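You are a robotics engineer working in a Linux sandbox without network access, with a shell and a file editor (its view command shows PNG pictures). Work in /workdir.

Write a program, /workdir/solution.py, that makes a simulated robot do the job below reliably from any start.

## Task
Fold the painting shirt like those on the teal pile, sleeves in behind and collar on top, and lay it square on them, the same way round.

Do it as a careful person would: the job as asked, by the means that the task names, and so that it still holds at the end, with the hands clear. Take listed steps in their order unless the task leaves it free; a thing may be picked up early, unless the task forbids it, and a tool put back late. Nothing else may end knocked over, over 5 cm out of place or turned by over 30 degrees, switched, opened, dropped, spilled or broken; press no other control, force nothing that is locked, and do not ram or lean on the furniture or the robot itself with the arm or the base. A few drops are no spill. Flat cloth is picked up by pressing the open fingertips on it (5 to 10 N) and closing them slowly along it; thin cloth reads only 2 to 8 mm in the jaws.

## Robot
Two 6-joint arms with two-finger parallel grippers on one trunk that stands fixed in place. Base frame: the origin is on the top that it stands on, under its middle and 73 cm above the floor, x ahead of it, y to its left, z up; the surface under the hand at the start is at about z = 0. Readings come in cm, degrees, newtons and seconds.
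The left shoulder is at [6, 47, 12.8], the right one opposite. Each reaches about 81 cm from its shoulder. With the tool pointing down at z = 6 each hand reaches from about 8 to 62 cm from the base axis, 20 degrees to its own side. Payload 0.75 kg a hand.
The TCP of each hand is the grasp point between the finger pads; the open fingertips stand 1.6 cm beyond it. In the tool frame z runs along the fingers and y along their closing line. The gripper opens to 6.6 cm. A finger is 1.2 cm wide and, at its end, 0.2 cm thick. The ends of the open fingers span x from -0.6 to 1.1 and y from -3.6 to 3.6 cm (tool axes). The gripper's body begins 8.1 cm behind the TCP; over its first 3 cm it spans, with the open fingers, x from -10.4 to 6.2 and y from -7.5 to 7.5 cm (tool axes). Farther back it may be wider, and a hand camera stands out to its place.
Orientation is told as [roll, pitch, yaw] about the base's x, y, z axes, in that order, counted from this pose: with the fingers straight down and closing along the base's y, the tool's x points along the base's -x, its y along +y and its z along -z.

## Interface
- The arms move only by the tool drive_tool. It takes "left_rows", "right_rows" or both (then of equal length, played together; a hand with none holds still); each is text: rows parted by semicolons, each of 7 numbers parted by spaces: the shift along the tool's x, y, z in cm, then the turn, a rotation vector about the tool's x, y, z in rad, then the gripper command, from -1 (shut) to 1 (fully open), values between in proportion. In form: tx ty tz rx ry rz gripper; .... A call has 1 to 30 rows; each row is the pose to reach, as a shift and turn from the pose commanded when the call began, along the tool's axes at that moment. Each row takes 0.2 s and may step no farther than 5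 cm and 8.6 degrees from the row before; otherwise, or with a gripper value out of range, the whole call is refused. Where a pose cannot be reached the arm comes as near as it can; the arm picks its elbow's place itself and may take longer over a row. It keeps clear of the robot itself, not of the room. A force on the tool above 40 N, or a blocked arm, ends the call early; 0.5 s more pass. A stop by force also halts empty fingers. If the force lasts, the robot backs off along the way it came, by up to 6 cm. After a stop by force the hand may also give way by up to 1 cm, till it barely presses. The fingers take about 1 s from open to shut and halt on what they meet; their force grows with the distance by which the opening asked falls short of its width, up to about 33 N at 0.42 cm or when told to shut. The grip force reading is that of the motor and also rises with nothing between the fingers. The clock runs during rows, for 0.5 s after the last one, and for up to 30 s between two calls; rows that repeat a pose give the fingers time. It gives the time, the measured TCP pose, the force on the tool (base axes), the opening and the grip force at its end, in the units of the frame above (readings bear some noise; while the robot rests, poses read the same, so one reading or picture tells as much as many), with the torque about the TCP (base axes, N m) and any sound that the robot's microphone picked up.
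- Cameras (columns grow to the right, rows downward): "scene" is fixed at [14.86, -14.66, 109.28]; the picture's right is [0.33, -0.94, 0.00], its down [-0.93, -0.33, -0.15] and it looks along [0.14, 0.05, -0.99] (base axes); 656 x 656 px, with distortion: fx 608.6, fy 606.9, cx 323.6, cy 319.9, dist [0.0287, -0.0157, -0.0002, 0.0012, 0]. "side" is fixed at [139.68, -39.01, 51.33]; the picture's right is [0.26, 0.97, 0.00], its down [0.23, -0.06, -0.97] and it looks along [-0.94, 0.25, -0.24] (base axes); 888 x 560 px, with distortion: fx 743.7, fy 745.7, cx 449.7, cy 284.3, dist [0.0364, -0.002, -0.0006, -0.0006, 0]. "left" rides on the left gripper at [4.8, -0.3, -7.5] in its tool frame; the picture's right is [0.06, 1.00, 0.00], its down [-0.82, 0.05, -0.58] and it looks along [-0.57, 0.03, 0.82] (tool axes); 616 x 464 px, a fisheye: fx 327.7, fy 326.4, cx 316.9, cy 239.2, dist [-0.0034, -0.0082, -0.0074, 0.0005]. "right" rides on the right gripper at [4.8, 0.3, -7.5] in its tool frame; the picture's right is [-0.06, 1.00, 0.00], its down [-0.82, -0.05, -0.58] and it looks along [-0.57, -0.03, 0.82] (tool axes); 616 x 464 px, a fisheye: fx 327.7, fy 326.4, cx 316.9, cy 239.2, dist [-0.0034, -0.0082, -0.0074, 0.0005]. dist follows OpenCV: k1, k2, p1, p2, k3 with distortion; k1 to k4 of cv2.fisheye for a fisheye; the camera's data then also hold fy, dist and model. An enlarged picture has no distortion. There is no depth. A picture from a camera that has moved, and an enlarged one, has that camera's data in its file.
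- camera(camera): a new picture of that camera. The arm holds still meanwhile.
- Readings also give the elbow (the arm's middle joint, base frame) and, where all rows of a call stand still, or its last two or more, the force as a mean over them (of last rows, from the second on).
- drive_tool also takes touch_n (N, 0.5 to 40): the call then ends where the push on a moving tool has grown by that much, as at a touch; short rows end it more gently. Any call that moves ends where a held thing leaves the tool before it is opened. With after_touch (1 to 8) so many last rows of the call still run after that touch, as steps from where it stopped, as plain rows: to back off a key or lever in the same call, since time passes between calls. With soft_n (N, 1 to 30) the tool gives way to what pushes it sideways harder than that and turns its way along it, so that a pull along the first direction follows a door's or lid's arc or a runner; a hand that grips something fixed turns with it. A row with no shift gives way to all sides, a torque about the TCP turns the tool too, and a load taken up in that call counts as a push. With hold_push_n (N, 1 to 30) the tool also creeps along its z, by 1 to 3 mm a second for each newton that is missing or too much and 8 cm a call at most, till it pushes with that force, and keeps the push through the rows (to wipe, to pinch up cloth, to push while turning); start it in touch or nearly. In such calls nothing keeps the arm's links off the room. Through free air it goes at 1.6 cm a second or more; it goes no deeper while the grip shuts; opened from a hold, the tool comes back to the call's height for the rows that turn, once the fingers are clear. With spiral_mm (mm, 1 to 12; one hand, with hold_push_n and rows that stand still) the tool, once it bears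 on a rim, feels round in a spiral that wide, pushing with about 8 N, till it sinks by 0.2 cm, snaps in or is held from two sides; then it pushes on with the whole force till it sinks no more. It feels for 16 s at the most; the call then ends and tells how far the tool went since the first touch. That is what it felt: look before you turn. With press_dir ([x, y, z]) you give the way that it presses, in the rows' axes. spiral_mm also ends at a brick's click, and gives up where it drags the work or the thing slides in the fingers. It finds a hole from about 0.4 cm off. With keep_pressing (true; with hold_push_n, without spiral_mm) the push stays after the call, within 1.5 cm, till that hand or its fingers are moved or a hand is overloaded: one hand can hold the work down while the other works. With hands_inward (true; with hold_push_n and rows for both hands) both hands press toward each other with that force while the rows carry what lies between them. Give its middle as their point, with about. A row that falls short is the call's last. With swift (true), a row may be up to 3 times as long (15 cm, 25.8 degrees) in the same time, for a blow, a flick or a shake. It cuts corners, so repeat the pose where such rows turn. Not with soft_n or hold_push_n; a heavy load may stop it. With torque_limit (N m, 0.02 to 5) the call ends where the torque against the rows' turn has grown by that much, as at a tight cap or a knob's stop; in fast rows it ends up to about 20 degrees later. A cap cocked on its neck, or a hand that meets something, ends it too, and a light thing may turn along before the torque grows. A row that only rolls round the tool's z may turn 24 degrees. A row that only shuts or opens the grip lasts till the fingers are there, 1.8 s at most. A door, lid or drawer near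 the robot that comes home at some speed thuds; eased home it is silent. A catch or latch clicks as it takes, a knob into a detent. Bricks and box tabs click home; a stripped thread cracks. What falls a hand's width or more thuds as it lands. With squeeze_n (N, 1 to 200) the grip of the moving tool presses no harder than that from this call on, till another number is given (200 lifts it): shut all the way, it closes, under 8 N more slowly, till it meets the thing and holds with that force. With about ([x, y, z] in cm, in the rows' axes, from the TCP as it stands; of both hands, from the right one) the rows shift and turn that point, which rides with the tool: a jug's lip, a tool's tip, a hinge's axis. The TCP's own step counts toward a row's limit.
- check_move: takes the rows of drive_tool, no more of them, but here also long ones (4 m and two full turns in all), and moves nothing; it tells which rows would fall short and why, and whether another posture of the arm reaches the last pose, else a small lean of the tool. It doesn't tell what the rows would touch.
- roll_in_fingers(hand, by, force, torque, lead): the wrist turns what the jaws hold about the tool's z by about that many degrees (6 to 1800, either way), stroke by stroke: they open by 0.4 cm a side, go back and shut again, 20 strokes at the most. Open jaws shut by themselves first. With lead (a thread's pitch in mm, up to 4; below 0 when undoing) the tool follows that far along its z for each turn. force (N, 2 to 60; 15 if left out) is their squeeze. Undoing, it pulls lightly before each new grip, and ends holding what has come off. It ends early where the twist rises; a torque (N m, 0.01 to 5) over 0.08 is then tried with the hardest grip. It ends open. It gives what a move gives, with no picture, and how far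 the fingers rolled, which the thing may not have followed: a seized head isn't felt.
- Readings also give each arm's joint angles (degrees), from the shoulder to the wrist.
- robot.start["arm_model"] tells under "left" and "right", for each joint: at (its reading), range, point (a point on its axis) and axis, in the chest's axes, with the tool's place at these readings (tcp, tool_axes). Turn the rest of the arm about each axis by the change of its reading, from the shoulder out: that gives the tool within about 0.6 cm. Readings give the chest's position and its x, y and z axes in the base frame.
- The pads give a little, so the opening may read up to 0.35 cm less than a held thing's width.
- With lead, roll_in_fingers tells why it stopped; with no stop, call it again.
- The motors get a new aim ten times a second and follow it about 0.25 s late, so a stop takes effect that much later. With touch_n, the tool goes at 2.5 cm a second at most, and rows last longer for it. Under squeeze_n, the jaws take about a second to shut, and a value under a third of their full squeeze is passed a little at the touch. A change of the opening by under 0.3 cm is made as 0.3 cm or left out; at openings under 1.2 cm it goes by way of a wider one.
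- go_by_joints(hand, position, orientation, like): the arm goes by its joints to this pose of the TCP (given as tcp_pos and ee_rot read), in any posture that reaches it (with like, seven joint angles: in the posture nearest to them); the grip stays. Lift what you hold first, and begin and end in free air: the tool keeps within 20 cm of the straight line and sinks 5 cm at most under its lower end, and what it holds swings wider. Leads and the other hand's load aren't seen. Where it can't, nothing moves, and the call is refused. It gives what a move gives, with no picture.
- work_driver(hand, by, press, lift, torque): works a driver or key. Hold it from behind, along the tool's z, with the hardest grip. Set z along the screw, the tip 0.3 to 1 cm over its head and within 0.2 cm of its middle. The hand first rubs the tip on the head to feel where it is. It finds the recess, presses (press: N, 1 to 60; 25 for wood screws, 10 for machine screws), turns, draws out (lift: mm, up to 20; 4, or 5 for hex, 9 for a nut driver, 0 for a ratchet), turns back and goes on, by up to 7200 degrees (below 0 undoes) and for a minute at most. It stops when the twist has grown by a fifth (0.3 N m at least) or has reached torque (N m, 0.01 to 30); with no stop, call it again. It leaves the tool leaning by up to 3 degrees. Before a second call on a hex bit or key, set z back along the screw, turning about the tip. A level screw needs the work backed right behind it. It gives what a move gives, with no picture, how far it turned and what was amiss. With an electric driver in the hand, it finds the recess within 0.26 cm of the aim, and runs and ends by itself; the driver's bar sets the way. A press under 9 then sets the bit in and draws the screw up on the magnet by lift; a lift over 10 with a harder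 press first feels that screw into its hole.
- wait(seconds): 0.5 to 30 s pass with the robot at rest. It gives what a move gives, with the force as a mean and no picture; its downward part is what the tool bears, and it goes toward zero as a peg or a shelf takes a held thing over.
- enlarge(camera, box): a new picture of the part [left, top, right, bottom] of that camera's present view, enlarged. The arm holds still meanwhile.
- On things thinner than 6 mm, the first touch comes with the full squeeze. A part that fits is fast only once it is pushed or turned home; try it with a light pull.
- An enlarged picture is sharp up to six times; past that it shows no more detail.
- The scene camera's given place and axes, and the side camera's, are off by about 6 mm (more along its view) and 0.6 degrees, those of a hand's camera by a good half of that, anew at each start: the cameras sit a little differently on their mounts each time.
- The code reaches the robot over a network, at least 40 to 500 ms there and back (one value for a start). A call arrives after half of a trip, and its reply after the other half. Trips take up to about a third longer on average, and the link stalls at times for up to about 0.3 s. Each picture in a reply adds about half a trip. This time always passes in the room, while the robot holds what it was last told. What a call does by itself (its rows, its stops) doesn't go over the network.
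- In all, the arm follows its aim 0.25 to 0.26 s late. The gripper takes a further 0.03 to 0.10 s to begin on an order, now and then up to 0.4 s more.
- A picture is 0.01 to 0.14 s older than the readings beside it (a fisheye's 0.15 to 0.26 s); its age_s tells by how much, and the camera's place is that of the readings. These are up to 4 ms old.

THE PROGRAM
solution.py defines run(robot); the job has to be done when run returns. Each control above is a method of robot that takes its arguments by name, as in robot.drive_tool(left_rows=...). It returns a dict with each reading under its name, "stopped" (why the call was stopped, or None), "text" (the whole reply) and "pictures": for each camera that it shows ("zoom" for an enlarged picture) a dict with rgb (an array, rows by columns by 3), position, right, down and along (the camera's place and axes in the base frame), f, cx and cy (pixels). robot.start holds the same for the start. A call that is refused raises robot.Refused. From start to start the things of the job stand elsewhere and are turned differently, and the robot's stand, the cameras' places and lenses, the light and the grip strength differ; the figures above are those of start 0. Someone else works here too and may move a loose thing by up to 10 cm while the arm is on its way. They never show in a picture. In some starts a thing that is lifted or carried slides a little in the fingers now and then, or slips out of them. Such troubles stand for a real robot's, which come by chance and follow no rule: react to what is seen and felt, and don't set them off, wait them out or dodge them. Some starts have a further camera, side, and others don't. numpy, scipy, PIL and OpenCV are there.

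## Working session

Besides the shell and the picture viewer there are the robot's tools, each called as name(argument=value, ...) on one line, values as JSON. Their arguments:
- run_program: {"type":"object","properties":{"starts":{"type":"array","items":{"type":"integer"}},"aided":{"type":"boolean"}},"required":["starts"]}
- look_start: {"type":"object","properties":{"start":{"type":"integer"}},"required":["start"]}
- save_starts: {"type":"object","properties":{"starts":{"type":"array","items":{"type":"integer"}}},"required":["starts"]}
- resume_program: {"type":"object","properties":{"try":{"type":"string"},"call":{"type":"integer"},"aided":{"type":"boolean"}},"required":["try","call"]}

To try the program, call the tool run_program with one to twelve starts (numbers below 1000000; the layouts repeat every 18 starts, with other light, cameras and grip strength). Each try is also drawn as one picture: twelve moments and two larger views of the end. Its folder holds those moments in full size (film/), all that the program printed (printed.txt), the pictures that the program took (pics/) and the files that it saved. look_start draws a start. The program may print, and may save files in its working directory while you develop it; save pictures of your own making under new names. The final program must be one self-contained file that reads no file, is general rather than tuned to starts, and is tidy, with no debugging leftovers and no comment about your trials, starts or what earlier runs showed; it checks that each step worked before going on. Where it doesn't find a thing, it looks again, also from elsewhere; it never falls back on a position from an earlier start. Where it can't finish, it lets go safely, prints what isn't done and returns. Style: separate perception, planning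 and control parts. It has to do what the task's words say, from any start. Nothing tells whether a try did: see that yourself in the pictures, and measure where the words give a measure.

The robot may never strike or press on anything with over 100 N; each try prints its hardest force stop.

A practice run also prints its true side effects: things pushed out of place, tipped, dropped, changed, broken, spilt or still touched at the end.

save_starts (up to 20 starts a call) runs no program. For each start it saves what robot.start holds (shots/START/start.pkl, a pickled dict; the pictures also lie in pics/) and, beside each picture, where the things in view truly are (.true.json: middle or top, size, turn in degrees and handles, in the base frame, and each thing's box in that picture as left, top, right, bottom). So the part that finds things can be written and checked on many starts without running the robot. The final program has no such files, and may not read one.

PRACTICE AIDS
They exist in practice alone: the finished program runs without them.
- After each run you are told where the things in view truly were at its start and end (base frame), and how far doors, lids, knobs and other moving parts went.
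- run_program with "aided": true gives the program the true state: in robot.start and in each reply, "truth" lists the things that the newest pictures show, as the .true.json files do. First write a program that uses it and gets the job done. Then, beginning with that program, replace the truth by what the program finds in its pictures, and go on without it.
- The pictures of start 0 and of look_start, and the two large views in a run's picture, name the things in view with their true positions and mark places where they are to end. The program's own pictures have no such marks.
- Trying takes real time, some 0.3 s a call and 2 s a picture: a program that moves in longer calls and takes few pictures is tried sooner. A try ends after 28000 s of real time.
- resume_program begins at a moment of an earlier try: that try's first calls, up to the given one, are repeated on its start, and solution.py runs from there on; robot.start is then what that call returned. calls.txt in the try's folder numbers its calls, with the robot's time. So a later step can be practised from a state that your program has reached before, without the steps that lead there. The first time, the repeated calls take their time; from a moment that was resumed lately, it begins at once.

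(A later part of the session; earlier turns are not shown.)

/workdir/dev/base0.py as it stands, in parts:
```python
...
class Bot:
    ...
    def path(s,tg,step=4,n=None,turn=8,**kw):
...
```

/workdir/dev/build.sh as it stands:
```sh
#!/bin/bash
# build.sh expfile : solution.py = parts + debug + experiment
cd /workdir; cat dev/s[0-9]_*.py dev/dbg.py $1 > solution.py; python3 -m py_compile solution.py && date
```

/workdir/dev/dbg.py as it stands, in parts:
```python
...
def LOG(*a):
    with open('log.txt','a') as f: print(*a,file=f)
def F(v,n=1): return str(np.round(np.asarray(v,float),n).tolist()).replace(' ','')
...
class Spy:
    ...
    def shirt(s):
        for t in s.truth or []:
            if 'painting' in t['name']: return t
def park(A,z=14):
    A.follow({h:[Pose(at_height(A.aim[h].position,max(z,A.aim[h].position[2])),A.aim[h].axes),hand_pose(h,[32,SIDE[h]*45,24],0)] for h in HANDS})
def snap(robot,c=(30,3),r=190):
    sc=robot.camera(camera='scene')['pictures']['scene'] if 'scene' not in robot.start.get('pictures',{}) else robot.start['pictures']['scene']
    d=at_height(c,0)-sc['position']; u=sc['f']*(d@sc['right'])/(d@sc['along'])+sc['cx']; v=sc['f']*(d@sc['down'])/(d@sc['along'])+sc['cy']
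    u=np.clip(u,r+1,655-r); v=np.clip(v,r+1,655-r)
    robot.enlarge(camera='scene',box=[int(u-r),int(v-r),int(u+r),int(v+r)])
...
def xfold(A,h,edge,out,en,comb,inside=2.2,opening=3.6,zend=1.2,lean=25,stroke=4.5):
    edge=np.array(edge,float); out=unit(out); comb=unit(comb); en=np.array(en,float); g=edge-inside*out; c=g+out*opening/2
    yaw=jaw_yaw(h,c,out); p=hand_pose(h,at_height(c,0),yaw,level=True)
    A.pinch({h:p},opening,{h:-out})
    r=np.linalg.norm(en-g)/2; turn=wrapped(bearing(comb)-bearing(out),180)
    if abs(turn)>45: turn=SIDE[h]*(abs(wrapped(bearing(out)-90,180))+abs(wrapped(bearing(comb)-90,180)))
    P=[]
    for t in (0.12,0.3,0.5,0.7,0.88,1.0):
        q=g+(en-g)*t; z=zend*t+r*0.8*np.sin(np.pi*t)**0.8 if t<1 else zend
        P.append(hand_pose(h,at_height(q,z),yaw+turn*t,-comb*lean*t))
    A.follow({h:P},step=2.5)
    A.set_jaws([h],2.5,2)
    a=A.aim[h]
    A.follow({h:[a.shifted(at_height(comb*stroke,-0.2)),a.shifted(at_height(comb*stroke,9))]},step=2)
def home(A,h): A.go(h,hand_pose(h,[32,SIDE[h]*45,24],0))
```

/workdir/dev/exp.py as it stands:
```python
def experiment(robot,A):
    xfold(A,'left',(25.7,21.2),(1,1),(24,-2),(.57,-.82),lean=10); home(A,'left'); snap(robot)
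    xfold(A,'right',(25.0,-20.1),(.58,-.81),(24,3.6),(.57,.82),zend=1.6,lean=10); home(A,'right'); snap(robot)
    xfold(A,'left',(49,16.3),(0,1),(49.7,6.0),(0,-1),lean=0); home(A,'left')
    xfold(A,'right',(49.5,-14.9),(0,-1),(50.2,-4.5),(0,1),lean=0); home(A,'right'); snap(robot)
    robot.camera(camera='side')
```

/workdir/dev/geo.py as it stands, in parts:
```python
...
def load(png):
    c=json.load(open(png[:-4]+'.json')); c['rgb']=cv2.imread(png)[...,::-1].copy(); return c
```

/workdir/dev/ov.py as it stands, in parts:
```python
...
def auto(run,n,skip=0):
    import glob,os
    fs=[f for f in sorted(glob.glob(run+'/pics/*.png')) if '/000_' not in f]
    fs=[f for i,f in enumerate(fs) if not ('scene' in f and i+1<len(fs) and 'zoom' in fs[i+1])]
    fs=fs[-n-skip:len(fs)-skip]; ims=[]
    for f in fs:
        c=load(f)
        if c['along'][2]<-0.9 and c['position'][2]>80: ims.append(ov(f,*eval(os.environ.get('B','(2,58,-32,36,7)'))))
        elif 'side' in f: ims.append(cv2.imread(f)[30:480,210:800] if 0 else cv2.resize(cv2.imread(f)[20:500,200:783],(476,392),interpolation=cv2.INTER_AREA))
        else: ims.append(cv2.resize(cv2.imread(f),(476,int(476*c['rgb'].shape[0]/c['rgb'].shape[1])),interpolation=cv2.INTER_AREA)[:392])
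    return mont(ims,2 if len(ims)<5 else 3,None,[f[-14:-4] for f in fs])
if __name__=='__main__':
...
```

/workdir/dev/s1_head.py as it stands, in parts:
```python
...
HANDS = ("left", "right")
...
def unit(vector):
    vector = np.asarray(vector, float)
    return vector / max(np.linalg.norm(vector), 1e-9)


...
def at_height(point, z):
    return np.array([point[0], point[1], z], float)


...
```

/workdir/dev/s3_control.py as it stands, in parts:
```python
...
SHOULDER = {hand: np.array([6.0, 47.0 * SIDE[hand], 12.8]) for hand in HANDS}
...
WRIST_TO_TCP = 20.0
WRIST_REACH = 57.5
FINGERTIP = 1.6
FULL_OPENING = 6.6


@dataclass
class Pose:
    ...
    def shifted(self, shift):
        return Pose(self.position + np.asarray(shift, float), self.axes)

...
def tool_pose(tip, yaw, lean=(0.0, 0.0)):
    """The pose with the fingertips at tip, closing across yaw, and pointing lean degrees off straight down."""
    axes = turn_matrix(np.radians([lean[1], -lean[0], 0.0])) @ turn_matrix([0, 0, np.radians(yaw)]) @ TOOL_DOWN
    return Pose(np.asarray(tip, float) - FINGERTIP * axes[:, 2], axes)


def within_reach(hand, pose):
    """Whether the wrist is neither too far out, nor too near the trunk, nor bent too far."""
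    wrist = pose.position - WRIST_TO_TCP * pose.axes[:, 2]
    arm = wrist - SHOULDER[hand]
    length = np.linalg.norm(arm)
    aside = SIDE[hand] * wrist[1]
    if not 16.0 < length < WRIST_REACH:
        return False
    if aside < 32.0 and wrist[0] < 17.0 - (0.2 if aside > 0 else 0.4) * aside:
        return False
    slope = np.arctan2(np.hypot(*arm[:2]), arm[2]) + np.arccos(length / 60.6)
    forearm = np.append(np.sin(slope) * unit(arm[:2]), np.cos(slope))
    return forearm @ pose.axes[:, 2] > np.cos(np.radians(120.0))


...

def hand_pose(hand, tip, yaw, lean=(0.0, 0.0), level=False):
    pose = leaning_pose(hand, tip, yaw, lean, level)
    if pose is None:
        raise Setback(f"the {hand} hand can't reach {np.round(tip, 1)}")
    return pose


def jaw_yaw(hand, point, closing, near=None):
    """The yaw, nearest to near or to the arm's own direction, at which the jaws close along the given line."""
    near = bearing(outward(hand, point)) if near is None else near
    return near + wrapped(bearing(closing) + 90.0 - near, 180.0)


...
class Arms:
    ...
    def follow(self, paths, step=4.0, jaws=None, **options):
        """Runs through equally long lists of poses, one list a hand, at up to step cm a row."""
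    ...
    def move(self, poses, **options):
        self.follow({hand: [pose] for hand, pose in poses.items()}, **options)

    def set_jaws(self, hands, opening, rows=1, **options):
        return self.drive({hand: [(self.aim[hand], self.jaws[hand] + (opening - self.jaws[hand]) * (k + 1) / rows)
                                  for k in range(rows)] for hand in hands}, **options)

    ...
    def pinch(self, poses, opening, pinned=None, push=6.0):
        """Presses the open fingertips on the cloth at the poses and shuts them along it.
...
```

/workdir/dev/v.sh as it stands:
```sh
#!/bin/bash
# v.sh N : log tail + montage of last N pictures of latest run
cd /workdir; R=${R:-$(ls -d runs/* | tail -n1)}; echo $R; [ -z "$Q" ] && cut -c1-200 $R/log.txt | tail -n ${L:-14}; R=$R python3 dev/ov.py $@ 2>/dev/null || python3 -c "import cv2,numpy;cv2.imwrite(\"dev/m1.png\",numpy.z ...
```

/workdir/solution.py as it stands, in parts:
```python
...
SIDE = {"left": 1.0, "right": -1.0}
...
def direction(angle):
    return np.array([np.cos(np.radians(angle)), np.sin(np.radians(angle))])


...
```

resume_program(try="015_start0", call=23)

```text
start 0: the program ran to its end; ended at 63 s after 7 calls; force stops 0; side effects: smock is still touched; picture: runs/023_start0/film.png
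truly, at the start (base frame, cm): teal painting shirt middle [31.2, 23.9, 3.2], its own corners (two of the hem, then the upper outer ends) [[23.6, 21.7, 0.1], [30.5, 24.1, 0.1], [38.2, 15.3, 0.1], [24.2, 30.2, 0.1]], the middle of its top edge [39.9, 23.5, 0.5], 20% lying open; folded teal shirt middle [34.0, 47.7, 3.1], turned 104.0 degrees; folded teal shirt middle [33.0, 46.5, 1.0], turned 101.0 degrees
truly, at the end (base frame, cm): teal painting shirt middle [30.5, -1.2, 0.6], its own corners (two of the hem, then the upper outer ends) [[50.2, 15.8, 0.8], [52.0, -13.3, 0.2], [21.6, -19.6, 1.2], [22.6, -4.4, 1.5]], the middle of its top edge [11.4, 1.1, 0.2], 76% lying open
EXC Setback('left hand out of reach, approached as far as the arm can: row 3 (row 3: joint 2 at its end (1 is at the shoulder); short by 0.6 cm and 0.0 degrees)')
```

```bash
cd /workdir && L=60 dev/v.sh 4 | grep -v pic | grep -E "n4 6.0|Setb|Error|:" | cut -c1-170 | head -n 16
```

```text
  drive t55.8 r17 n4 6.0 l tip[24.3,20.0,0.4] err[0.7,0.6,-0.6] F[-2.0,7.0,6.0] o0.22 
  drive t62.6 r40 n8  l tip[26.8,-4.9,1.3] err[0.3,0.8,-8.9] F[-4.0,8.0,4.0] o2.48 left hand out of reach, approached as far as the arm can: row 3 (row 3: joint 2 at its 
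Traceback (most recent call last):
<run_path>.Setback: left hand out of reach, approached as far as the arm can: row 3 (row 3: joint 2 at its end (1 is at the shoulder); short by 0.6 cm and 0.0 degrees)
22:58
```

View /workdir/dev/m1.png

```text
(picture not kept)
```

```bash
cd /workdir && python3 - <<'E'
import pickle,numpy as np
np.set_printoptions(precision=2,suppress=True)
for k in (0,7):
    s=pickle.load(open(f'shots/{k}/start.pkl','rb'))
    for h in ('left','right')[k>0:]:
        m=s['arm_model'][h]
        print(k,h,s[h+'_joint angles']); 
        if k==0 and h=='right': print(m)
        else: print([j['range'] for j in m['joints']] if 'joints' in m else m)
E
grep -h "out of reach\|robot's body" -r runs/*/printed.txt runs/*/log.txt | cut -c1-260 | sort | uniq | head
```

```text
0 left [25.5, -22.4, 0.0, 90.3, 0.0, 112.5, 25.4]
{'at': [25.49, -22.41, 0.0, 90.26, -0.03, 112.5, 25.44], 'range': [[-175.0, 175.0], [-104.0, 70.0], [0.0, 0.0], [2.0, 178.0], [-175.0, 175.0], [-105.0, 126.0], [-175.0, 175.0]], 'point': [[6.0, 47.0, -4.8], [6.0, 47.0, 0.0], [6.0, 47.0, 0.0], [0.64, 49.55, 30.01], [17.36, 41.58, 37.55], [25.72, 37.59, 41.32], [25.67, 37.63, 30.85]], 'axis': [[0.0, 0.0, -1.0], [0.4304, 0.9026, 0.0], [0.0, 0.0, 0.0], [0.4304, 0.9026, 0.0], [-0.836, 0.3986, -0.3771], [0.4302, 0.9027, 0.0005], [0.0052, -0.003, 1.0]], 'slides': [False, False, False, False, False, False, False], 'tcp': [25.63, 37.66, 21.35], 'tool_axes': [[-1.0, 0.0, 0.0044], [0.0, 1.0, 0.003], [-0.0044, 0.003, -1.0]]}
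0 right [0.0, -3.9, 0.0, 99.1, -0.2, 85.5, -0.2]
{'at': [0.04, -3.9, 0.0, 99.08, -0.17, 85.45, -0.23], 'range': [[-175.0, 175.0], [-104.0, 70.0], [0.0, 0.0], [2.0, 178.0], [-175.0, 175.0], [-105.0, 126.0], [-175.0, 175.0]], 'point': [[6.0, -47.0, -4.8], [6.0, -47.0, 0.0], [6.0, -47.0, 0.0], [9.9, -47.0, 30.34], [29.82, -46.99, 28.53], [39.78, -46.98, 27.63], [39.66, -47.01, 17.16]], 'axis': [[0.0, 0.0, 1.0], [-0.0006, 1.0, 0.0], [0.0, 0.0, 0.0], [-0.0006, 1.0, 0.0], [0.9959, 0.0006, -0.0902], [-0.0009, 1.0, -0.0029], [-0.011, -0.0029, -0.9999]], 'slides': [False, False, False, False, False, False, False], 'tcp': [39.57, -47.04, 7.66], 'tool_axes': [[-0.9999, -0.004, 0.0102], [-0.0041, 1.0, -0.0029], [-0.0102, -0.0029, -0.9999]]}
7 right [63.3, 40.1, 0.0, 27.1, 0.1, 113.7, 63.2]
{'at': [63.33, 40.08, 0.0, 27.09, 0.06, 113.69, 63.19], 'range': [[-175.0, 175.0], [-104.0, 70.0], [0.0, 0.0], [2.0, 178.0], [-175.0, 175.0], [-105.0, 126.0], [-175.0, 175.0]], 'point': [[6.0, -47.0, -4.8], [6.0, -47.0, 0.0], [6.0, -47.0, 0.0], [16.71, -25.67, 19.13], [24.99, -9.2, 26.89], [29.12, -0.96, 30.77], [29.05, -1.1, 20.29]], 'axis': [[0.0, 0.0, 1.0], [-0.8936, 0.4488, 0.0], [0.0, 0.0, 0.0], [-0.8936, 0.4488, 0.0], [0.4137, 0.8236, 0.388], [-0.8938, 0.4485, 0.0009], [-0.0075, -0.013, -0.9999]], 'slides': [False, False, False, False, False, False, False], 'tcp': [28.98, -1.22, 10.79], 'tool_axes': [[-1.0, -0.002, 0.0068], [-0.0021, 0.9999, -0.0129], [-0.0067, -0.013, -0.9999]]}
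  drive t0.8 r0 n13  l tip[31.7,35.4,32.5] err[1.7,-0.7,-1.5] F[-7.0,2.0,-7.0] o6.60 r tip[28.8,-1.5,23.9] err[-1.1,34.7,-10.1] F[-2.0,-6.0,-1.0] o6.60 right hand out of reach, approached as far as the arm can: row 1 (row 1: the arm is stretched; short by 1.7 
  drive t1.0 r0 n13  l tip[28.1,36.6,28.7] err[-1.9,0.4,-5.3] F[-5.0,4.0,-6.0] o6.60 r tip[28.8,-1.9,24.2] err[-1.2,34.3,-9.8] F[0.0,3.0,3.0] o6.60 right hand out of reach, approached as far as the arm can: row 1 (row 1: the arm is stretched; short by 1.1 cm a
  drive t1.0 r0 n13  l tip[32.6,40.9,29.5] err[2.6,4.8,-4.5] F[-6.0,2.0,-6.0] o6.60 r tip[28.9,-1.9,24.3] err[-1.1,34.2,-9.7] F[-3.0,-4.0,-1.0] o6.60 right hand out of reach, approached as far as the arm can: row 1 (row 1: joint 5 at its end (1 is at the shoul
  drive t189.2 r188 n7  l tip[46.8,50.9,7.9] err[-1.7,-0.4,-6.1] F[-14.0,-3.0,-0.0] o3.00 left hand out of reach, approached as far as the arm can: row 4 (row 4: joint 5 at its end (1 is at the shoulder); short by 1.1 cm and 0.0 degrees)
  drive t29.1 r36 n9  l tip[12.6,61.0,29.8] err[7.6,-9.0,-0.2] F[-1.0,-4.0,-4.0] o6.59 left hand out of reach, approached as far as the arm can: row 7 (row 7: the arm would meet the robot's body; short by 4.1 cm and 5.0 degrees)
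  drive t31.5 r37 n9  l tip[12.7,60.8,29.8] err[7.7,-9.2,-0.2] F[-1.0,-3.0,-5.0] o6.61 left hand out of reach, approached as far as the arm can: row 6 (row 6: the arm would meet the robot's body; short by 0.4 cm and 0.0 degrees)
  drive t34.3 r36 n9  l tip[12.6,60.9,29.7] err[7.6,-9.1,-0.3] F[-0.0,-4.0,-6.0] o6.60 left hand out of reach, approached as far as the arm can: row 7 (row 7: the arm would meet the robot's body; short by 4.1 cm and 5.0 degrees)
  drive t6.5 r8 n10  l tip[28.0,2.8,16.9] err[0.0,0.8,0.9] F[2.0,-0.0,3.0] o0.00 left hand out of reach, approached as far as the arm can: row 10 (row 10: the arm can't take that pose from this posture; short by 0.8 cm and 1.0 degrees)
  drive t62.6 r40 n8  l tip[26.8,-4.9,1.3] err[0.3,0.8,-8.9] F[-4.0,8.0,4.0] o2.48 left hand out of reach, approached as far as the arm can: row 3 (row 3: joint 2 at its end (1 is at the shoulder); short by 0.6 cm and 0.0 degrees)
  drive t7.3 r8 n10  l tip[28.0,3.3,15.9] err[0.0,1.2,-0.0] F[-1.0,4.0,1.0] o0.00 left hand out of reach, approached as far as the arm can: row 10 (row 10: the arm can't take that pose from this posture; short by 0.9 cm and 1.0 degrees)
```

```bash
cd /workdir && python3 - <<'E'
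s=open('/workdir/dev/dbg.py').read()
s=s.replace("A.follow({h:[a.shifted(at_height(comb*stroke,-0.2)),a.shifted(at_height(comb*stroke,9))]},step=2)","A.follow({h:[hand_pose(h,at_height(en+comb*stroke,z),yaw+turn,-comb*lean) for z in (zend-0.2,9)]},step=2)")
open('/workdir/dev/dbg.py','w').write(s)
E
dev/build.sh dev/exp.py
```

```text
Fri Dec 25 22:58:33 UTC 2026
```

resume_program(try="015_start0", call=23)

```text
start 0: the program ran to its end; ended at 118 s after 39 calls; force stops 0; side effects: none; picture: runs/024_start0/film.png
truly, at the start (base frame, cm): teal painting shirt middle [31.2, 23.9, 3.2], its own corners (two of the hem, then the upper outer ends) [[23.6, 21.7, 0.1], [30.5, 24.1, 0.1], [38.2, 15.3, 0.1], [24.2, 30.2, 0.1]], the middle of its top edge [39.9, 23.5, 0.5], 20% lying open; folded teal shirt middle [34.0, 47.7, 3.1], turned 104.0 degrees; folded teal shirt middle [33.0, 46.5, 1.0], turned 101.0 degrees
truly, at the end (base frame, cm): teal painting shirt middle [30.9, 1.7, 0.9], its own corners (two of the hem, then the upper outer ends) [[51.1, 13.8, 0.4], [49.1, -1.4, 2.2], [22.7, 3.4, 1.6], [22.4, -4.1, 1.0]], the middle of its top edge [11.4, 1.3, 0.2], 52% lying open; folded teal shirt middle [34.0, 47.7, 3.1], turned 104.0 degrees; folded teal shirt middle [33.0, 46.5, 1.0], turned 101.0 degrees
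```

```bash
cd /workdir && L=60 dev/v.sh 4 | grep -v pic | grep -E "n4 6.0|Setb|Error|:" | cut -c1-170 | head -n 16
```

```text
  drive t55.8 r20 n4 6.0 l tip[24.4,19.9,0.4] err[0.8,0.5,-0.7] F[-2.0,7.0,6.0] o0.24 
  drive t74.0 r71 n4 6.0 r tip[24.1,-18.6,-0.0] err[1.0,-0.4,-1.0] F[-2.0,-8.0,13.0] o0.28 
  drive t92.8 r126 n4 6.0 l tip[49.1,14.4,0.4] err[0.1,0.4,-0.6] F[-9.0,8.0,5.0] o0.00 
  drive t108.9 r163 n4 6.0 r tip[49.7,-12.9,0.0] err[0.2,-0.4,-1.0] F[-12.0,-11.0,9.0] o0.26 
23:02
```

View /workdir/dev/m1.png

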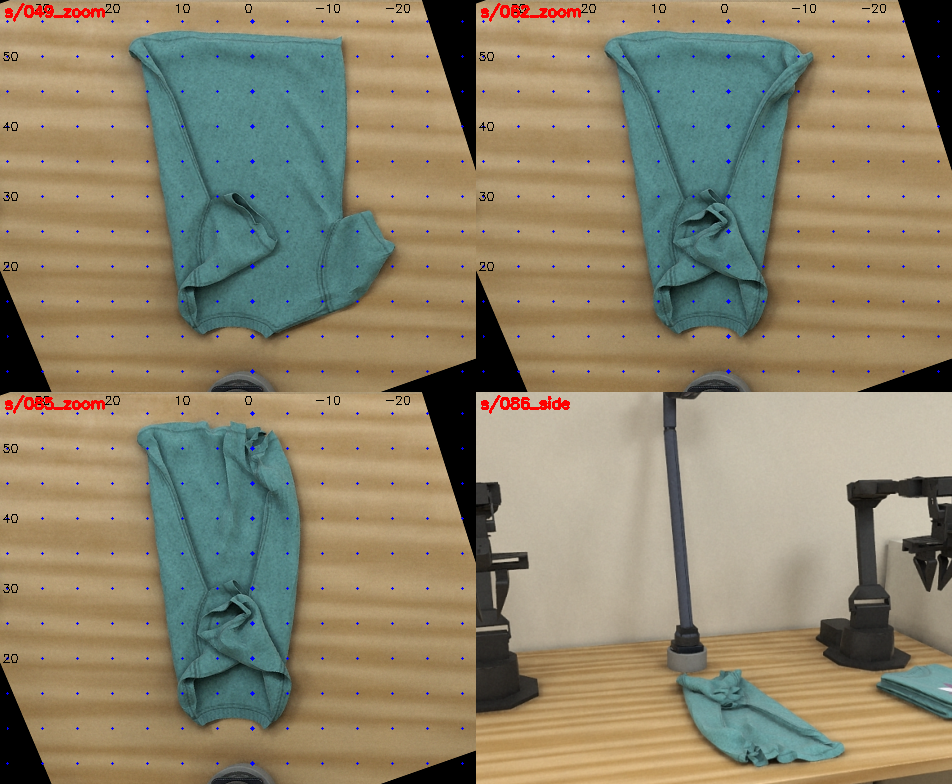

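```bash
cd /workdir; cat > dev/exp.py <<'E'
def experiment(robot,A):
    xfold(A,'left',(22.3,24.2),(-.1,1),(19.2,-3.0),(-.1,-1),inside=1.8,opening=3.2,lean=10,stroke=3); home(A,'left'); snap(robot)
    xfold(A,'right',(22.0,-21.3),(-.1,-1),(17.2,4.4),(-.1,1),inside=1.8,opening=3.2,zend=1.4,lean=10,stroke=3); home(A,'right'); snap(robot)
    robot.camera(camera='side')
E
dev/build.sh dev/exp.py
```

```text
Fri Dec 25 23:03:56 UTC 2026
```

resume_program(try="015_start0", call=23)

```text
start 0: the program ran to its end; ended at 66 s after 6 calls; force stops 0; side effects: smock is still touched; picture: runs/025_start0/film.png
truly, at the start (base frame, cm): teal painting shirt middle [31.2, 23.9, 3.2], its own corners (two of the hem, then the upper outer ends) [[23.6, 21.7, 0.1], [30.5, 24.1, 0.1], [38.2, 15.3, 0.1], [24.2, 30.2, 0.1]], the middle of its top edge [39.9, 23.5, 0.5], 20% lying open; folded teal shirt middle [34.0, 47.7, 3.1], turned 104.0 degrees; folded teal shirt middle [33.0, 46.5, 1.0], turned 101.0 degrees
truly, at the end (base frame, cm): teal painting shirt middle [30.2, -0.9, 0.6], its own corners (two of the hem, then the upper outer ends) [[49.8, 15.6, 1.9], [52.0, -13.3, 0.2], [21.6, -19.6, 1.2], [19.7, -1.9, 1.0]], the middle of its top edge [11.3, 1.3, 0.2], 77% lying open
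EXC Setback("the left hand can't reach [18.9 -6.   1. ]")
```

```bash
cd /workdir && L=60 dev/v.sh 3 | grep -v pic | grep -E "n4 6.0|Setb|Error|:" | cut -c1-170 | head -n 16
```

```text
  drive t55.5 r19 n4 6.0 l tip[22.6,22.7,0.3] err[0.7,0.5,-0.7] F[-3.0,8.0,10.0] o0.18 
Traceback (most recent call last):
<run_path>.Setback: the left hand can't reach [18.9 -6.   1. ]
23:05
```

View /workdir/dev/m1.png

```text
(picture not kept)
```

```bash
cd /workdir && python3 - <<'E'
s=open('/workdir/dev/s3_control.py').read()
a=s.index('def within_reach'); b=s.index('def hand_pose')
s=s[:a]+'''def pointing(leans):
    """The direction of the fingers for each lean."""
    angle = np.radians(np.linalg.norm(leans, axis=-1, keepdims=True))
    return np.concatenate([np.radians(leans) * np.sinc(angle / np.pi), -np.cos(angle)], axis=-1)


def within_reach(hand, tip, fingers):
    """For each finger direction, whether the wrist is neither too far out, too near the trunk nor bent too far."""
    wrist = np.asarray(tip, float) - (WRIST_TO_TCP + FINGERTIP) * fingers
    arm = wrist - SHOULDER[hand]
    length, span = np.linalg.norm(arm, axis=1), np.linalg.norm(arm[:, :2], axis=1)
    aside = SIDE[hand] * wrist[:, 1]
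    clear = wrist[:, 0] > 17.0 - np.where(aside > 0, 0.2 * np.minimum(aside, 22.0), 0.35 * aside)
    slope = np.arctan2(span, arm[:, 2]) + np.arccos(np.minimum(length / ARM_LENGTH, 1.0))
    bend = np.sin(slope) * np.sum(arm[:, :2] * fingers[:, :2], axis=1) / span + np.cos(slope) * fingers[:, 2]
    return clear & (length > 16.0) & (length < WRIST_REACH) & (bend > np.cos(np.radians(118.0)))


def leaning_pose(hand, tip, yaw, lean=(0.0, 0.0), level=False):
    """tool_pose with the least further lean that the arm needs, or None; level keeps the fingertips equally high."""
    leans = np.asarray(lean, float) + EXTRA_LEANS
    cost = np.linalg.norm(EXTRA_LEANS, axis=1)
    if level:
        askew = np.abs(leans @ direction(yaw + 90.0))
        cost = np.where((askew < 12.0) & (np.linalg.norm(leans, axis=1) < 52.0), cost + 6.0 * askew, np.inf)
    cost[~within_reach(hand, tip, pointing(leans))] = np.inf
    best = np.argmin(cost)
    return tool_pose(tip, yaw, leans[best]) if np.isfinite(cost[best]) else None


'''+s[b:]
s=s.replace("FULL_OPENING = 6.6\n","FULL_OPENING = 6.6\nARM_LENGTH = 60.6\nEXTRA_LEANS = np.array([(x, y) for x in range(-90, 91, 2) for y in range(-90, 91, 2) if np.hypot(x, y) <= 90], float)\n")
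open('/workdir/dev/s3_control.py','w').write(s)
E
dev/build.sh dev/exp.py; python3 - <<'E'
import sys,time; sys.path.insert(0,'/workdir')
import solution as S, numpy as np
t=time.time(); p=S.hand_pose('left',[18.9,-6,1],-180); print(p.axes[:,2],time.time()-t)
E
```

```text
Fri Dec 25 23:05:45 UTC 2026
[-0.0348995   0.         -0.99939083] 0.0017523765563964844
```

resume_program(try="015_start0", call=23)

```text
start 0: the program ran to its end; ended at 91 s after 21 calls; force stops 0; side effects: none; picture: runs/026_start0/film.png
truly, at the start (base frame, cm): teal painting shirt middle [31.2, 23.9, 3.2], its own corners (two of the hem, then the upper outer ends) [[23.6, 21.7, 0.1], [30.5, 24.1, 0.1], [38.2, 15.3, 0.1], [24.2, 30.2, 0.1]], the middle of its top edge [39.9, 23.5, 0.5], 20% lying open; folded teal shirt middle [34.0, 47.7, 3.1], turned 104.0 degrees; folded teal shirt middle [33.0, 46.5, 1.0], turned 101.0 degrees
truly, at the end (base frame, cm): teal painting shirt middle [29.5, 2.1, 0.8], its own corners (two of the hem, then the upper outer ends) [[50.2, 15.8, 1.3], [46.1, -12.6, 0.2], [16.8, 5.9, 1.3], [20.0, -1.2, 1.2]], the middle of its top edge [11.3, 1.3, 0.2], 58% lying open; folded teal shirt middle [34.0, 47.7, 3.1], turned 104.0 degrees; folded teal shirt middle [33.0, 46.5, 1.0], turned 101.0 degrees
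```

```bash
cd /workdir && L=60 dev/v.sh 3 | grep -v pic | grep -E "n4 6.0|Setb|Error|:" | cut -c1-170 | head -n 16
```

```text
  drive t55.5 r20 n4 6.0 l tip[22.6,22.7,0.3] err[0.7,0.5,-0.7] F[-3.0,8.0,10.0] o0.16 
  drive t74.6 r72 n4 6.0 r tip[22.4,-19.8,0.0] err[0.8,-0.3,-1.0] F[-4.0,-8.0,11.0] o0.24 
23:08
```

View /workdir/dev/m1.png

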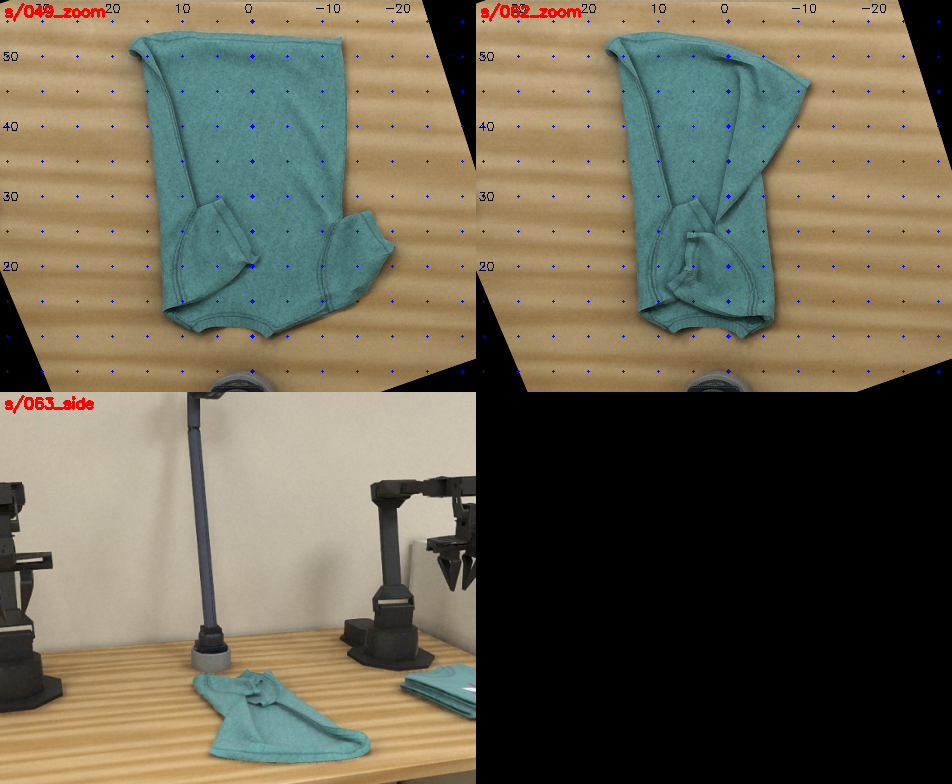

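```bash
cd /workdir; cat > dev/exp.py <<'E'
def experiment(robot,A):
    k=dict(inside=1.8,opening=3.2,stroke=2.5)
    xfold(A,'left',(50,16.2),(0,1),(50.8,4.8),(0,-1),lean=0,**k); home(A,'left')
    xfold(A,'right',(51,-14.9),(0,-1),(51.8,-3.3),(0,1),lean=0,**k); home(A,'right'); snap(robot)
    xfold(A,'left',(22.3,24.2),(-.1,1),(20,-4.2),(-.1,-1),lean=10,**k); home(A,'left'); snap(robot)
    xfold(A,'right',(22.0,-21.3),(-.1,-1),(20,5.2),(-.1,1),zend=1.4,lean=10,**k); home(A,'right'); snap(robot)
    robot.camera(camera='side')
E
dev/build.sh dev/exp.py
```

```text
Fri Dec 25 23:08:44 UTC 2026
```

resume_program(try="015_start0", call=23)

```text
start 0: the program ran to its end; ended at 119 s after 39 calls; force stops 0; side effects: none; picture: runs/027_start0/film.png
truly, at the start (base frame, cm): teal painting shirt middle [31.2, 23.9, 3.2], its own corners (two of the hem, then the upper outer ends) [[23.6, 21.7, 0.1], [30.5, 24.1, 0.1], [38.2, 15.3, 0.1], [24.2, 30.2, 0.1]], the middle of its top edge [39.9, 23.5, 0.5], 20% lying open; folded teal shirt middle [34.0, 47.7, 3.1], turned 104.0 degrees; folded teal shirt middle [33.0, 46.5, 1.0], turned 101.0 degrees
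truly, at the end (base frame, cm): teal painting shirt middle [31.6, 1.1, 0.6], its own corners (two of the hem, then the upper outer ends) [[52.3, 7.6, 1.3], [53.8, -6.5, 0.3], [23.9, -20.1, 0.9], [23.9, 24.0, 0.3]], the middle of its top edge [12.4, 0.6, 0.2], 80% lying open; folded teal shirt middle [34.0, 47.7, 3.1], turned 104.0 degrees; folded teal shirt middle [33.0, 46.5, 1.0], turned 101.0 degrees
```

```bash
cd /workdir && L=60 dev/v.sh 4 | grep -v pic | grep -E "n4 6.0|Setb|Error|:" | cut -c1-170 | head -n 16
```

```text
  drive t56.2 r21 n4 6.0 l tip[50.3,14.8,0.5] err[0.7,0.8,-0.6] F[-10.0,9.0,5.0] o0.22 
  drive t72.1 r62 n4 6.0 r tip[51.3,-13.5,0.1] err[1.0,-0.7,-1.0] F[-10.0,-10.0,6.0] o0.22 
  drive t88.3 r99 n4 6.0 l tip[22.4,22.7,0.3] err[0.0,0.3,-0.7] F[-3.0,7.0,6.0] o0.00 
  drive t107.2 r137 n4 6.0 r tip[22.2,-19.7,0.0] err[-0.0,-0.3,-1.0] F[-4.0,-9.0,12.0] o0.00 
23:11
```

View /workdir/dev/m1.png

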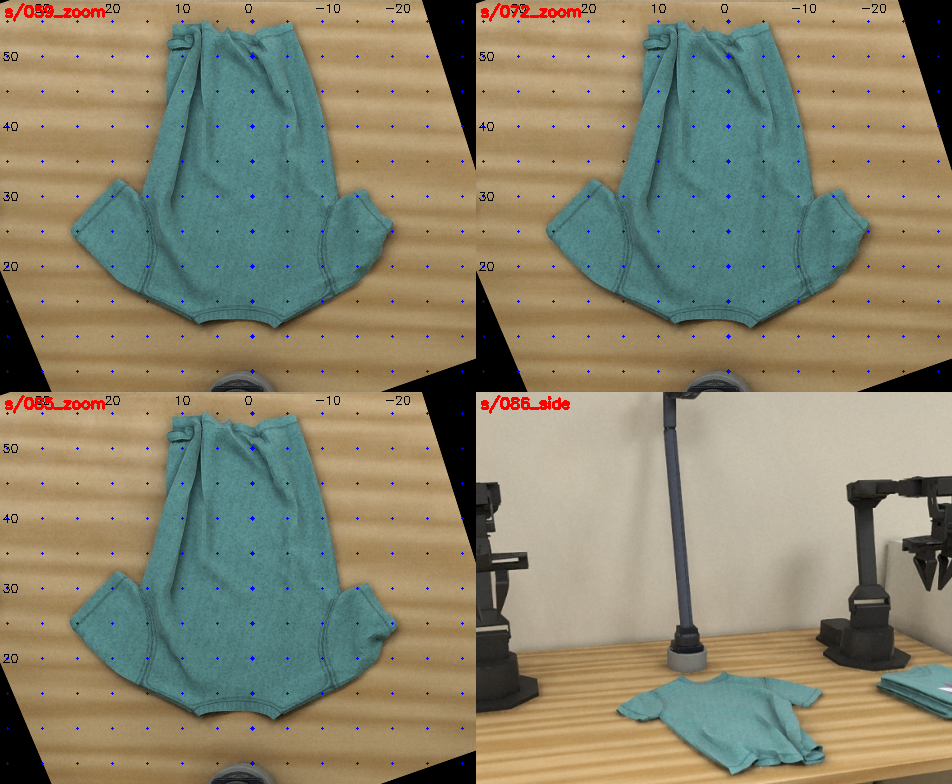

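```bash
cd /workdir; cat >> dev/dbg.py <<'E'
def epose(h,edge,out,inside,opening,lean=(0,0)):
    out=unit(out); g=np.array(edge,float)-inside*out; c=g+out*opening/2
    return hand_pose(h,at_height(c,0),jaw_yaw(h,c,out),lean,level=True),g
def arc(h,g,en,yaw0,yaw1,zend,lean0=(0,0),lean1=(0,0),k=0.8):
    g=np.array(g,float); en=np.array(en,float); r=np.linalg.norm(en-g)/2; P=[]
    for t in (0.08,0.2,0.35,0.5,0.65,0.8,0.92,1.0):
        z=zend*t+r*k*max(0,np.sin(np.pi*t))**0.8
        P.append(hand_pose(h,at_height(g+(en-g)*t,z),yaw0+(yaw1-yaw0)*t,np.array(lean0)*(1-t)+np.array(lean1)*t))
    return P
def letgo(A,way,stroke,opening=2.2,lean={}):
    A.set_jaws(list(way),opening,2)
    A.follow({h:[hand_pose(h,A.aim[h].tip+at_height(unit(w)*stroke,dz),A.aim[h].yaw,lean.get(h,(0,0))) for dz in (0.3,8)] for h,w in way.items()},step=2)
E
cat > dev/exp.py <<'E'
def experiment(robot,A):
    yc=0.8; T={'left':epose('left',(22.3,24.2),(-.1,1),1.8,3.2),'right':epose('right',(22,-21.3),(-.1,-1),1.8,3.2)}
    A.pinch({h:T[h][0] for h in HANDS},3.2,{h:[0,-SIDE[h]] for h in HANDS})
    Y={h:T[h][0].yaw for h in HANDS}
    A.move({h:hand_pose(h,[21.2,yc+SIDE[h]*23.6,1.2],Y[h]) for h in HANDS},step=1.5)
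    robot.camera(camera='side')
    for h in HANDS:
        s=SIDE[h]
        A.follow({h:arc(h,(21.2,yc+s*23.2),(20,yc-s*4.6),Y[h],Y[h],1.3,lean1=(0,10*s))},step=2.5)
        letgo(A,{h:(0,-s)},2); home(A,h)
    snap(robot)
    for h in HANDS:
        s=SIDE[h]; c=max(robot.shirt()['own_corners'][:2],key=lambda p:s*p[1])
        p,g=epose(h,(c[0]-1.2,c[1]+0.5*s),(0,s),2.0,3.6); A.pinch({h:p},3.6,{h:[0,-s]})
        A.follow({h:arc(h,g,(g[0]-0.3,yc+s*5.2),p.yaw,p.yaw,1.5,k=1.0)},step=2.5)
        letgo(A,{h:(0,-s)},1.5); home(A,h)
    snap(robot)
    T={h:epose(h,e,(-.85,.53*SIDE[h]),3,4.6,np.array([-.53,-.85*SIDE[h]])*26) for h,e in (('left',(12.3,8.6)),('right',(11.8,-6.8)))}
    A.move({h:hand_pose(h,[20,SIDE[h]*14,14],T[h][0].yaw,[0,-20*SIDE[h]]) for h in HANDS})
    A.pinch({h:T[h][0] for h in HANDS},4.6,{h:[.85,-.53*SIDE[h]] for h in HANDS})
    A.follow({h:arc(h,T[h][1],(52.3,T[h][1][1]),T[h][0].yaw,T[h][0].yaw+64*SIDE[h],2.3,np.array([-.53,-.85*SIDE[h]])*30,np.array([.3,-.95*SIDE[h]])*32) for h in HANDS},step=2.5)
    letgo(A,{h:(1,.3*SIDE[h]) for h in HANDS},3,lean={h:[8,-30*SIDE[h]] for h in HANDS})
    park(A); snap(robot); robot.camera(camera='side')
E
dev/build.sh dev/exp.py
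```

```text
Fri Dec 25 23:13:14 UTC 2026
```

resume_program(try="015_start0", call=23, aided=true)

```text
start 0: the program ran to its end; ended at 142 s after 46 calls; force stops 0; side effects: none; picture: runs/028_start0/film.png
truly, at the start (base frame, cm): teal painting shirt middle [31.2, 23.9, 3.2], its own corners (two of the hem, then the upper outer ends) [[23.6, 21.7, 0.1], [30.5, 24.1, 0.1], [38.2, 15.3, 0.1], [24.2, 30.2, 0.1]], the middle of its top edge [39.9, 23.5, 0.5], 20% lying open; folded teal shirt middle [34.0, 47.7, 3.1], turned 104.0 degrees; folded teal shirt middle [33.0, 46.5, 1.0], turned 101.0 degrees
truly, at the end (base frame, cm): teal painting shirt middle [43.4, 1.1, 1.3], its own corners (two of the hem, then the upper outer ends) [[52.0, 16.0, 0.2], [46.7, -3.2, 0.9], [42.1, -5.1, 1.7], [44.5, -1.8, 2.2]], the middle of its top edge [53.8, -2.0, 2.1], 31% lying open; folded teal shirt middle [34.0, 47.7, 3.1], turned 104.0 degrees; folded teal shirt middle [33.0, 46.5, 1.0], turned 101.0 degrees
```

```bash
cd /workdir && L=90 dev/v.sh 4 | grep -v pic | grep -E "n4 6.0|Setb|Error|:" | cut -c1-170 | head -n 16
```

```text
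  drive t55.8 r21 n4 6.0 l tip[22.7,22.7,0.4] err[0.8,0.4,-0.6] F[-2.0,8.0,12.0] o0.18 r tip[22.3,-19.8,-0.0] err[0.9,-0.4,-1.0] F[-3.0,-10.0,13.0] o0.26 
  drive t87.0 r133 n4 6.0 l tip[47.9,15.0,0.3] err[0.1,0.4,-0.7] F[-8.0,9.0,6.0] o0.00 
  drive t103.1 r160 n4 6.0 r tip[45.9,-12.2,0.0] err[0.1,-0.4,-1.0] F[-9.0,-10.0,8.0] o0.24 
  drive t122.6 r210 n4 6.0 l tip[14.4,6.9,1.2] err[-0.4,-0.0,0.2] F[-4.0,7.0,9.0] o0.46 r tip[13.7,-4.8,0.2] err[-0.6,0.3,-0.8] F[-4.0,-8.0,11.0] o0.38 
23:18
```

View /workdir/dev/m1.png

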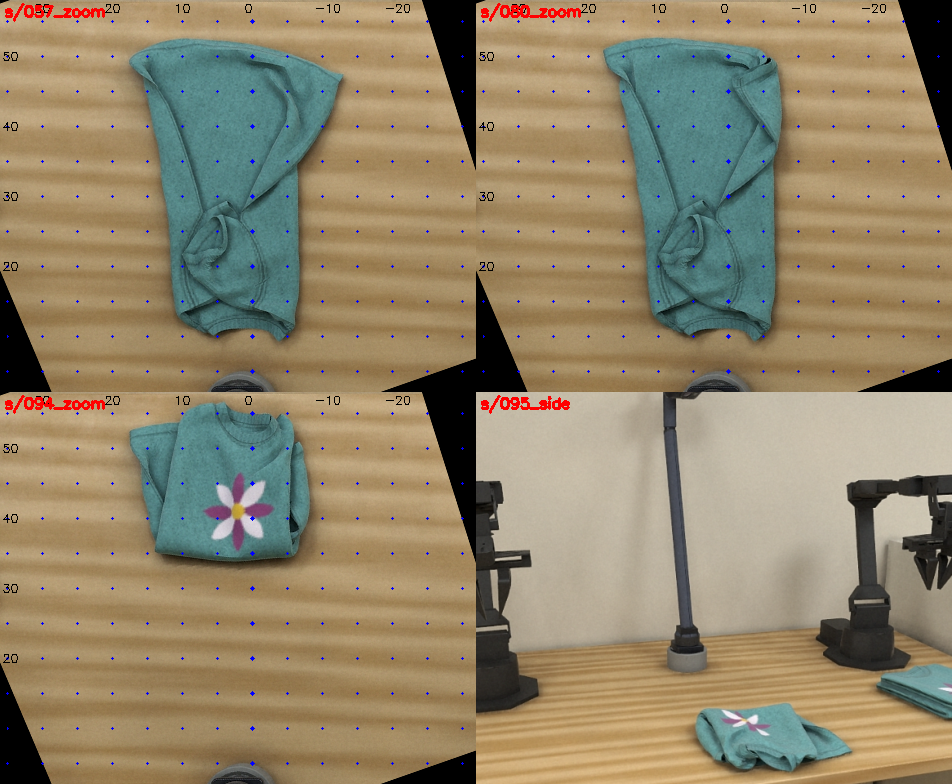

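```bash
cd /workdir; cat > dev/exp.py <<'E'
def experiment(robot,A):
    def both(x,z,lean,w=15.6): return {h:hand_pose(h,[x,SIDE[h]*w,z],-90*SIDE[h],[lean,0]) for h in HANDS}
    def path(P): 
        ps=[both(*p) for p in P]; return {h:[p[h] for p in ps] for h in HANDS}
    A.follow(path([(52,41,50),(56,39,85),(56,35,80),(46,31,80),(34,20,70),(26,11,35),(18,5,10),(10,1.0,0)]),step=3)
    A.set_jaws(HANDS,2.6,2)
    A.follow({h:[hand_pose(h,[6.5,SIDE[h]*18,z],-90*SIDE[h]) for z in (1.3,9)] for h in HANDS},step=2)
    for h in HANDS: home(A,h)
    snap(robot); A.reading=robot.wait(seconds=0.5)
E
dev/build.sh dev/exp.py
```

```text
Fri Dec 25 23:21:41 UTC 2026
```

resume_program(try="011_start0", call=15, aided=true)

```text
start 0: the program ran to its end; ended at 51 s after 9 calls; force stops 0; side effects: none; picture: runs/029_start0/film.png
truly, at the start (base frame, cm): teal painting shirt middle [31.2, 23.9, 3.2], its own corners (two of the hem, then the upper outer ends) [[23.6, 21.7, 0.1], [30.5, 24.1, 0.1], [38.2, 15.3, 0.1], [24.2, 30.2, 0.1]], the middle of its top edge [39.9, 23.5, 0.5], 20% lying open; folded teal shirt middle [34.0, 47.7, 3.1], turned 104.0 degrees; folded teal shirt middle [33.0, 46.5, 1.0], turned 101.0 degrees
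truly, at the end (base frame, cm): teal painting shirt middle [24.7, 1.6, 0.4], its own corners (two of the hem, then the upper outer ends) [[47.3, 16.1, 0.2], [46.3, -14.1, 0.3], [17.0, -18.7, 1.1], [14.7, 25.3, 0.5]], the middle of its top edge [6.1, 1.3, 0.2], 95% lying open; folded teal shirt middle [34.0, 47.7, 3.1], turned 104.0 degrees; folded teal shirt middle [33.0, 46.5, 1.0], turned 101.0 degrees
```

```bash
cd /workdir && B='(0,54,-28,32,11)' L=90 dev/v.sh 1 | cut -c1-170 | head -n 16; tail -n1 $(ls -d runs/* | tail -n1)/calls.txt
```

```text
runs/029_start0
  drive t38.8 r31 n30  l tip[18.9,15.0,6.4] err[0.8,-0.6,1.4] F[-0.0,-2.0,3.0] o0.26 r tip[19.1,-14.9,6.4] err[1.0,0.6,1.3] F[-1.0,2.0,2.0] o0.20 
  drive t40.2 r38 n3  l tip[11.3,14.9,2.0] err[1.2,-0.7,1.0] F[-0.0,-2.0,4.0] o0.26 r tip[11.5,-14.8,2.0] err[1.4,0.8,1.0] F[0.0,2.0,4.0] o0.20 
  drive t41.8 r43 n2  l tip[11.1,15.0,1.9] err[1.1,-0.6,0.9] F[1.0,-1.0,2.0] o2.56 r tip[11.4,-14.9,1.9] err[1.3,0.7,0.9] F[-0.0,-0.0,3.0] o2.60 
  drive t44.0 r49 n7  l tip[7.2,17.9,8.4] err[0.7,-0.1,-0.5] F[0.0,-0.0,-6.0] o2.56 r tip[7.4,-18.1,8.4] err[0.8,-0.1,-0.6] F[-0.0,-0.0,-6.0] o2.60 
  pic 7 scene [[47.3,16.1,0.2],[46.3,-14.1,0.3],[17.0,-18.7,1.1],[14.7,25.3,0.5]] [6.1,1.3,0.2] 0.95 2.4
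  pic 8 scene [[47.3,16.1,0.2],[46.3,-14.1,0.3],[17.0,-18.7,1.1],[14.7,25.3,0.5]] [6.1,1.3,0.2] 0.95 2.4
23:23
24 51.0 s wait
```

View /workdir/dev/m1.png

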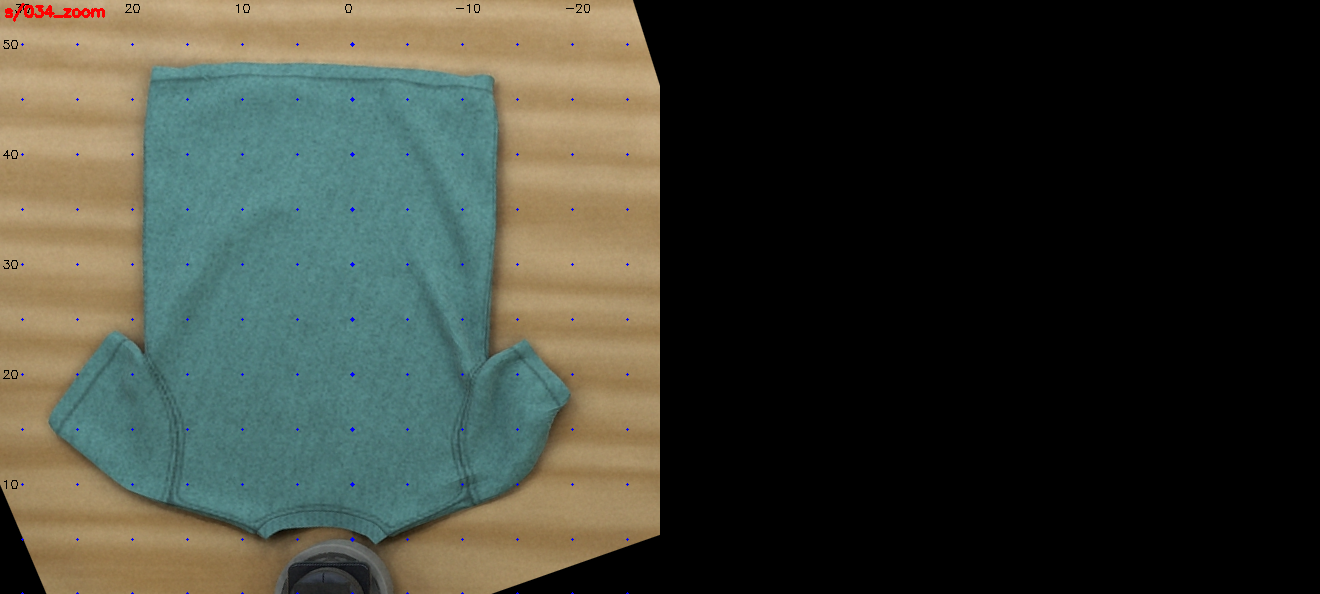

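```bash
cd /workdir
cat >> dev/dbg.py <<'E'
def twofold(A,own,cuff,edge,yf,extra=0.3,zend=1.3):
    s=SIDE[own]; oth=[h for h in HANDS if h!=own][0]
    pc,gc=epose(own,cuff,(-.1,s),1.8,3.2)
    out=direction(s*125); gh=np.array(edge,float)-[0,1.9*s]; c=gh+out*2.0
    ph=hand_pose(oth,at_height(c,0.3),s*35,level=True); lean=np.degrees(np.arccos(-ph.axes[2,2]))*unit(ph.axes[:2,2]); LOG('lean',F(lean))
    A.pinch({own:pc,oth:ph},3.8,{own:[0,-s],oth:-out})
    P={own:[],oth:[]}
    for a in np.radians([15,35,60,90,120,145,165,180]):
        t=a/np.pi
        for h,g,yaw,l in((own,gc,pc.yaw,np.array([0,12*s*t])),(oth,gh,s*35,lean)):
            r=abs(g[1]-yf)
            P[h].append(hand_pose(h,[g[0],yf+s*(r*np.cos(a)-extra*t),0.9*r*np.sin(a)+zend*t+(0.5 if h==oth else 0)],yaw,l))
    A.follow(P,step=2.5)
    letgo(A,{h:(0,-s) for h in HANDS},2,lean={oth:lean})
    for h in HANDS: home(A,h)
E
cat > dev/exp.py <<'E'
def experiment(robot,A):
    twofold(A,'left',(15.8,25.7),(43.5,17.1),10.4); snap(robot)
    twofold(A,'right',(18.0,-21.4),(43,-14.8),-8.2,zend=1.6); snap(robot)
    robot.camera(camera='side'); robot.wait(seconds=0.5)
E
dev/build.sh dev/exp.py; sed -i 's/return mont(ims,2 if len(ims)<5 else 3/return mont(ims,min(len(ims),2) if len(ims) in (1,2,4) else 3/' dev/ov.py
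```

```text
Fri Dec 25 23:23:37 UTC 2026
```

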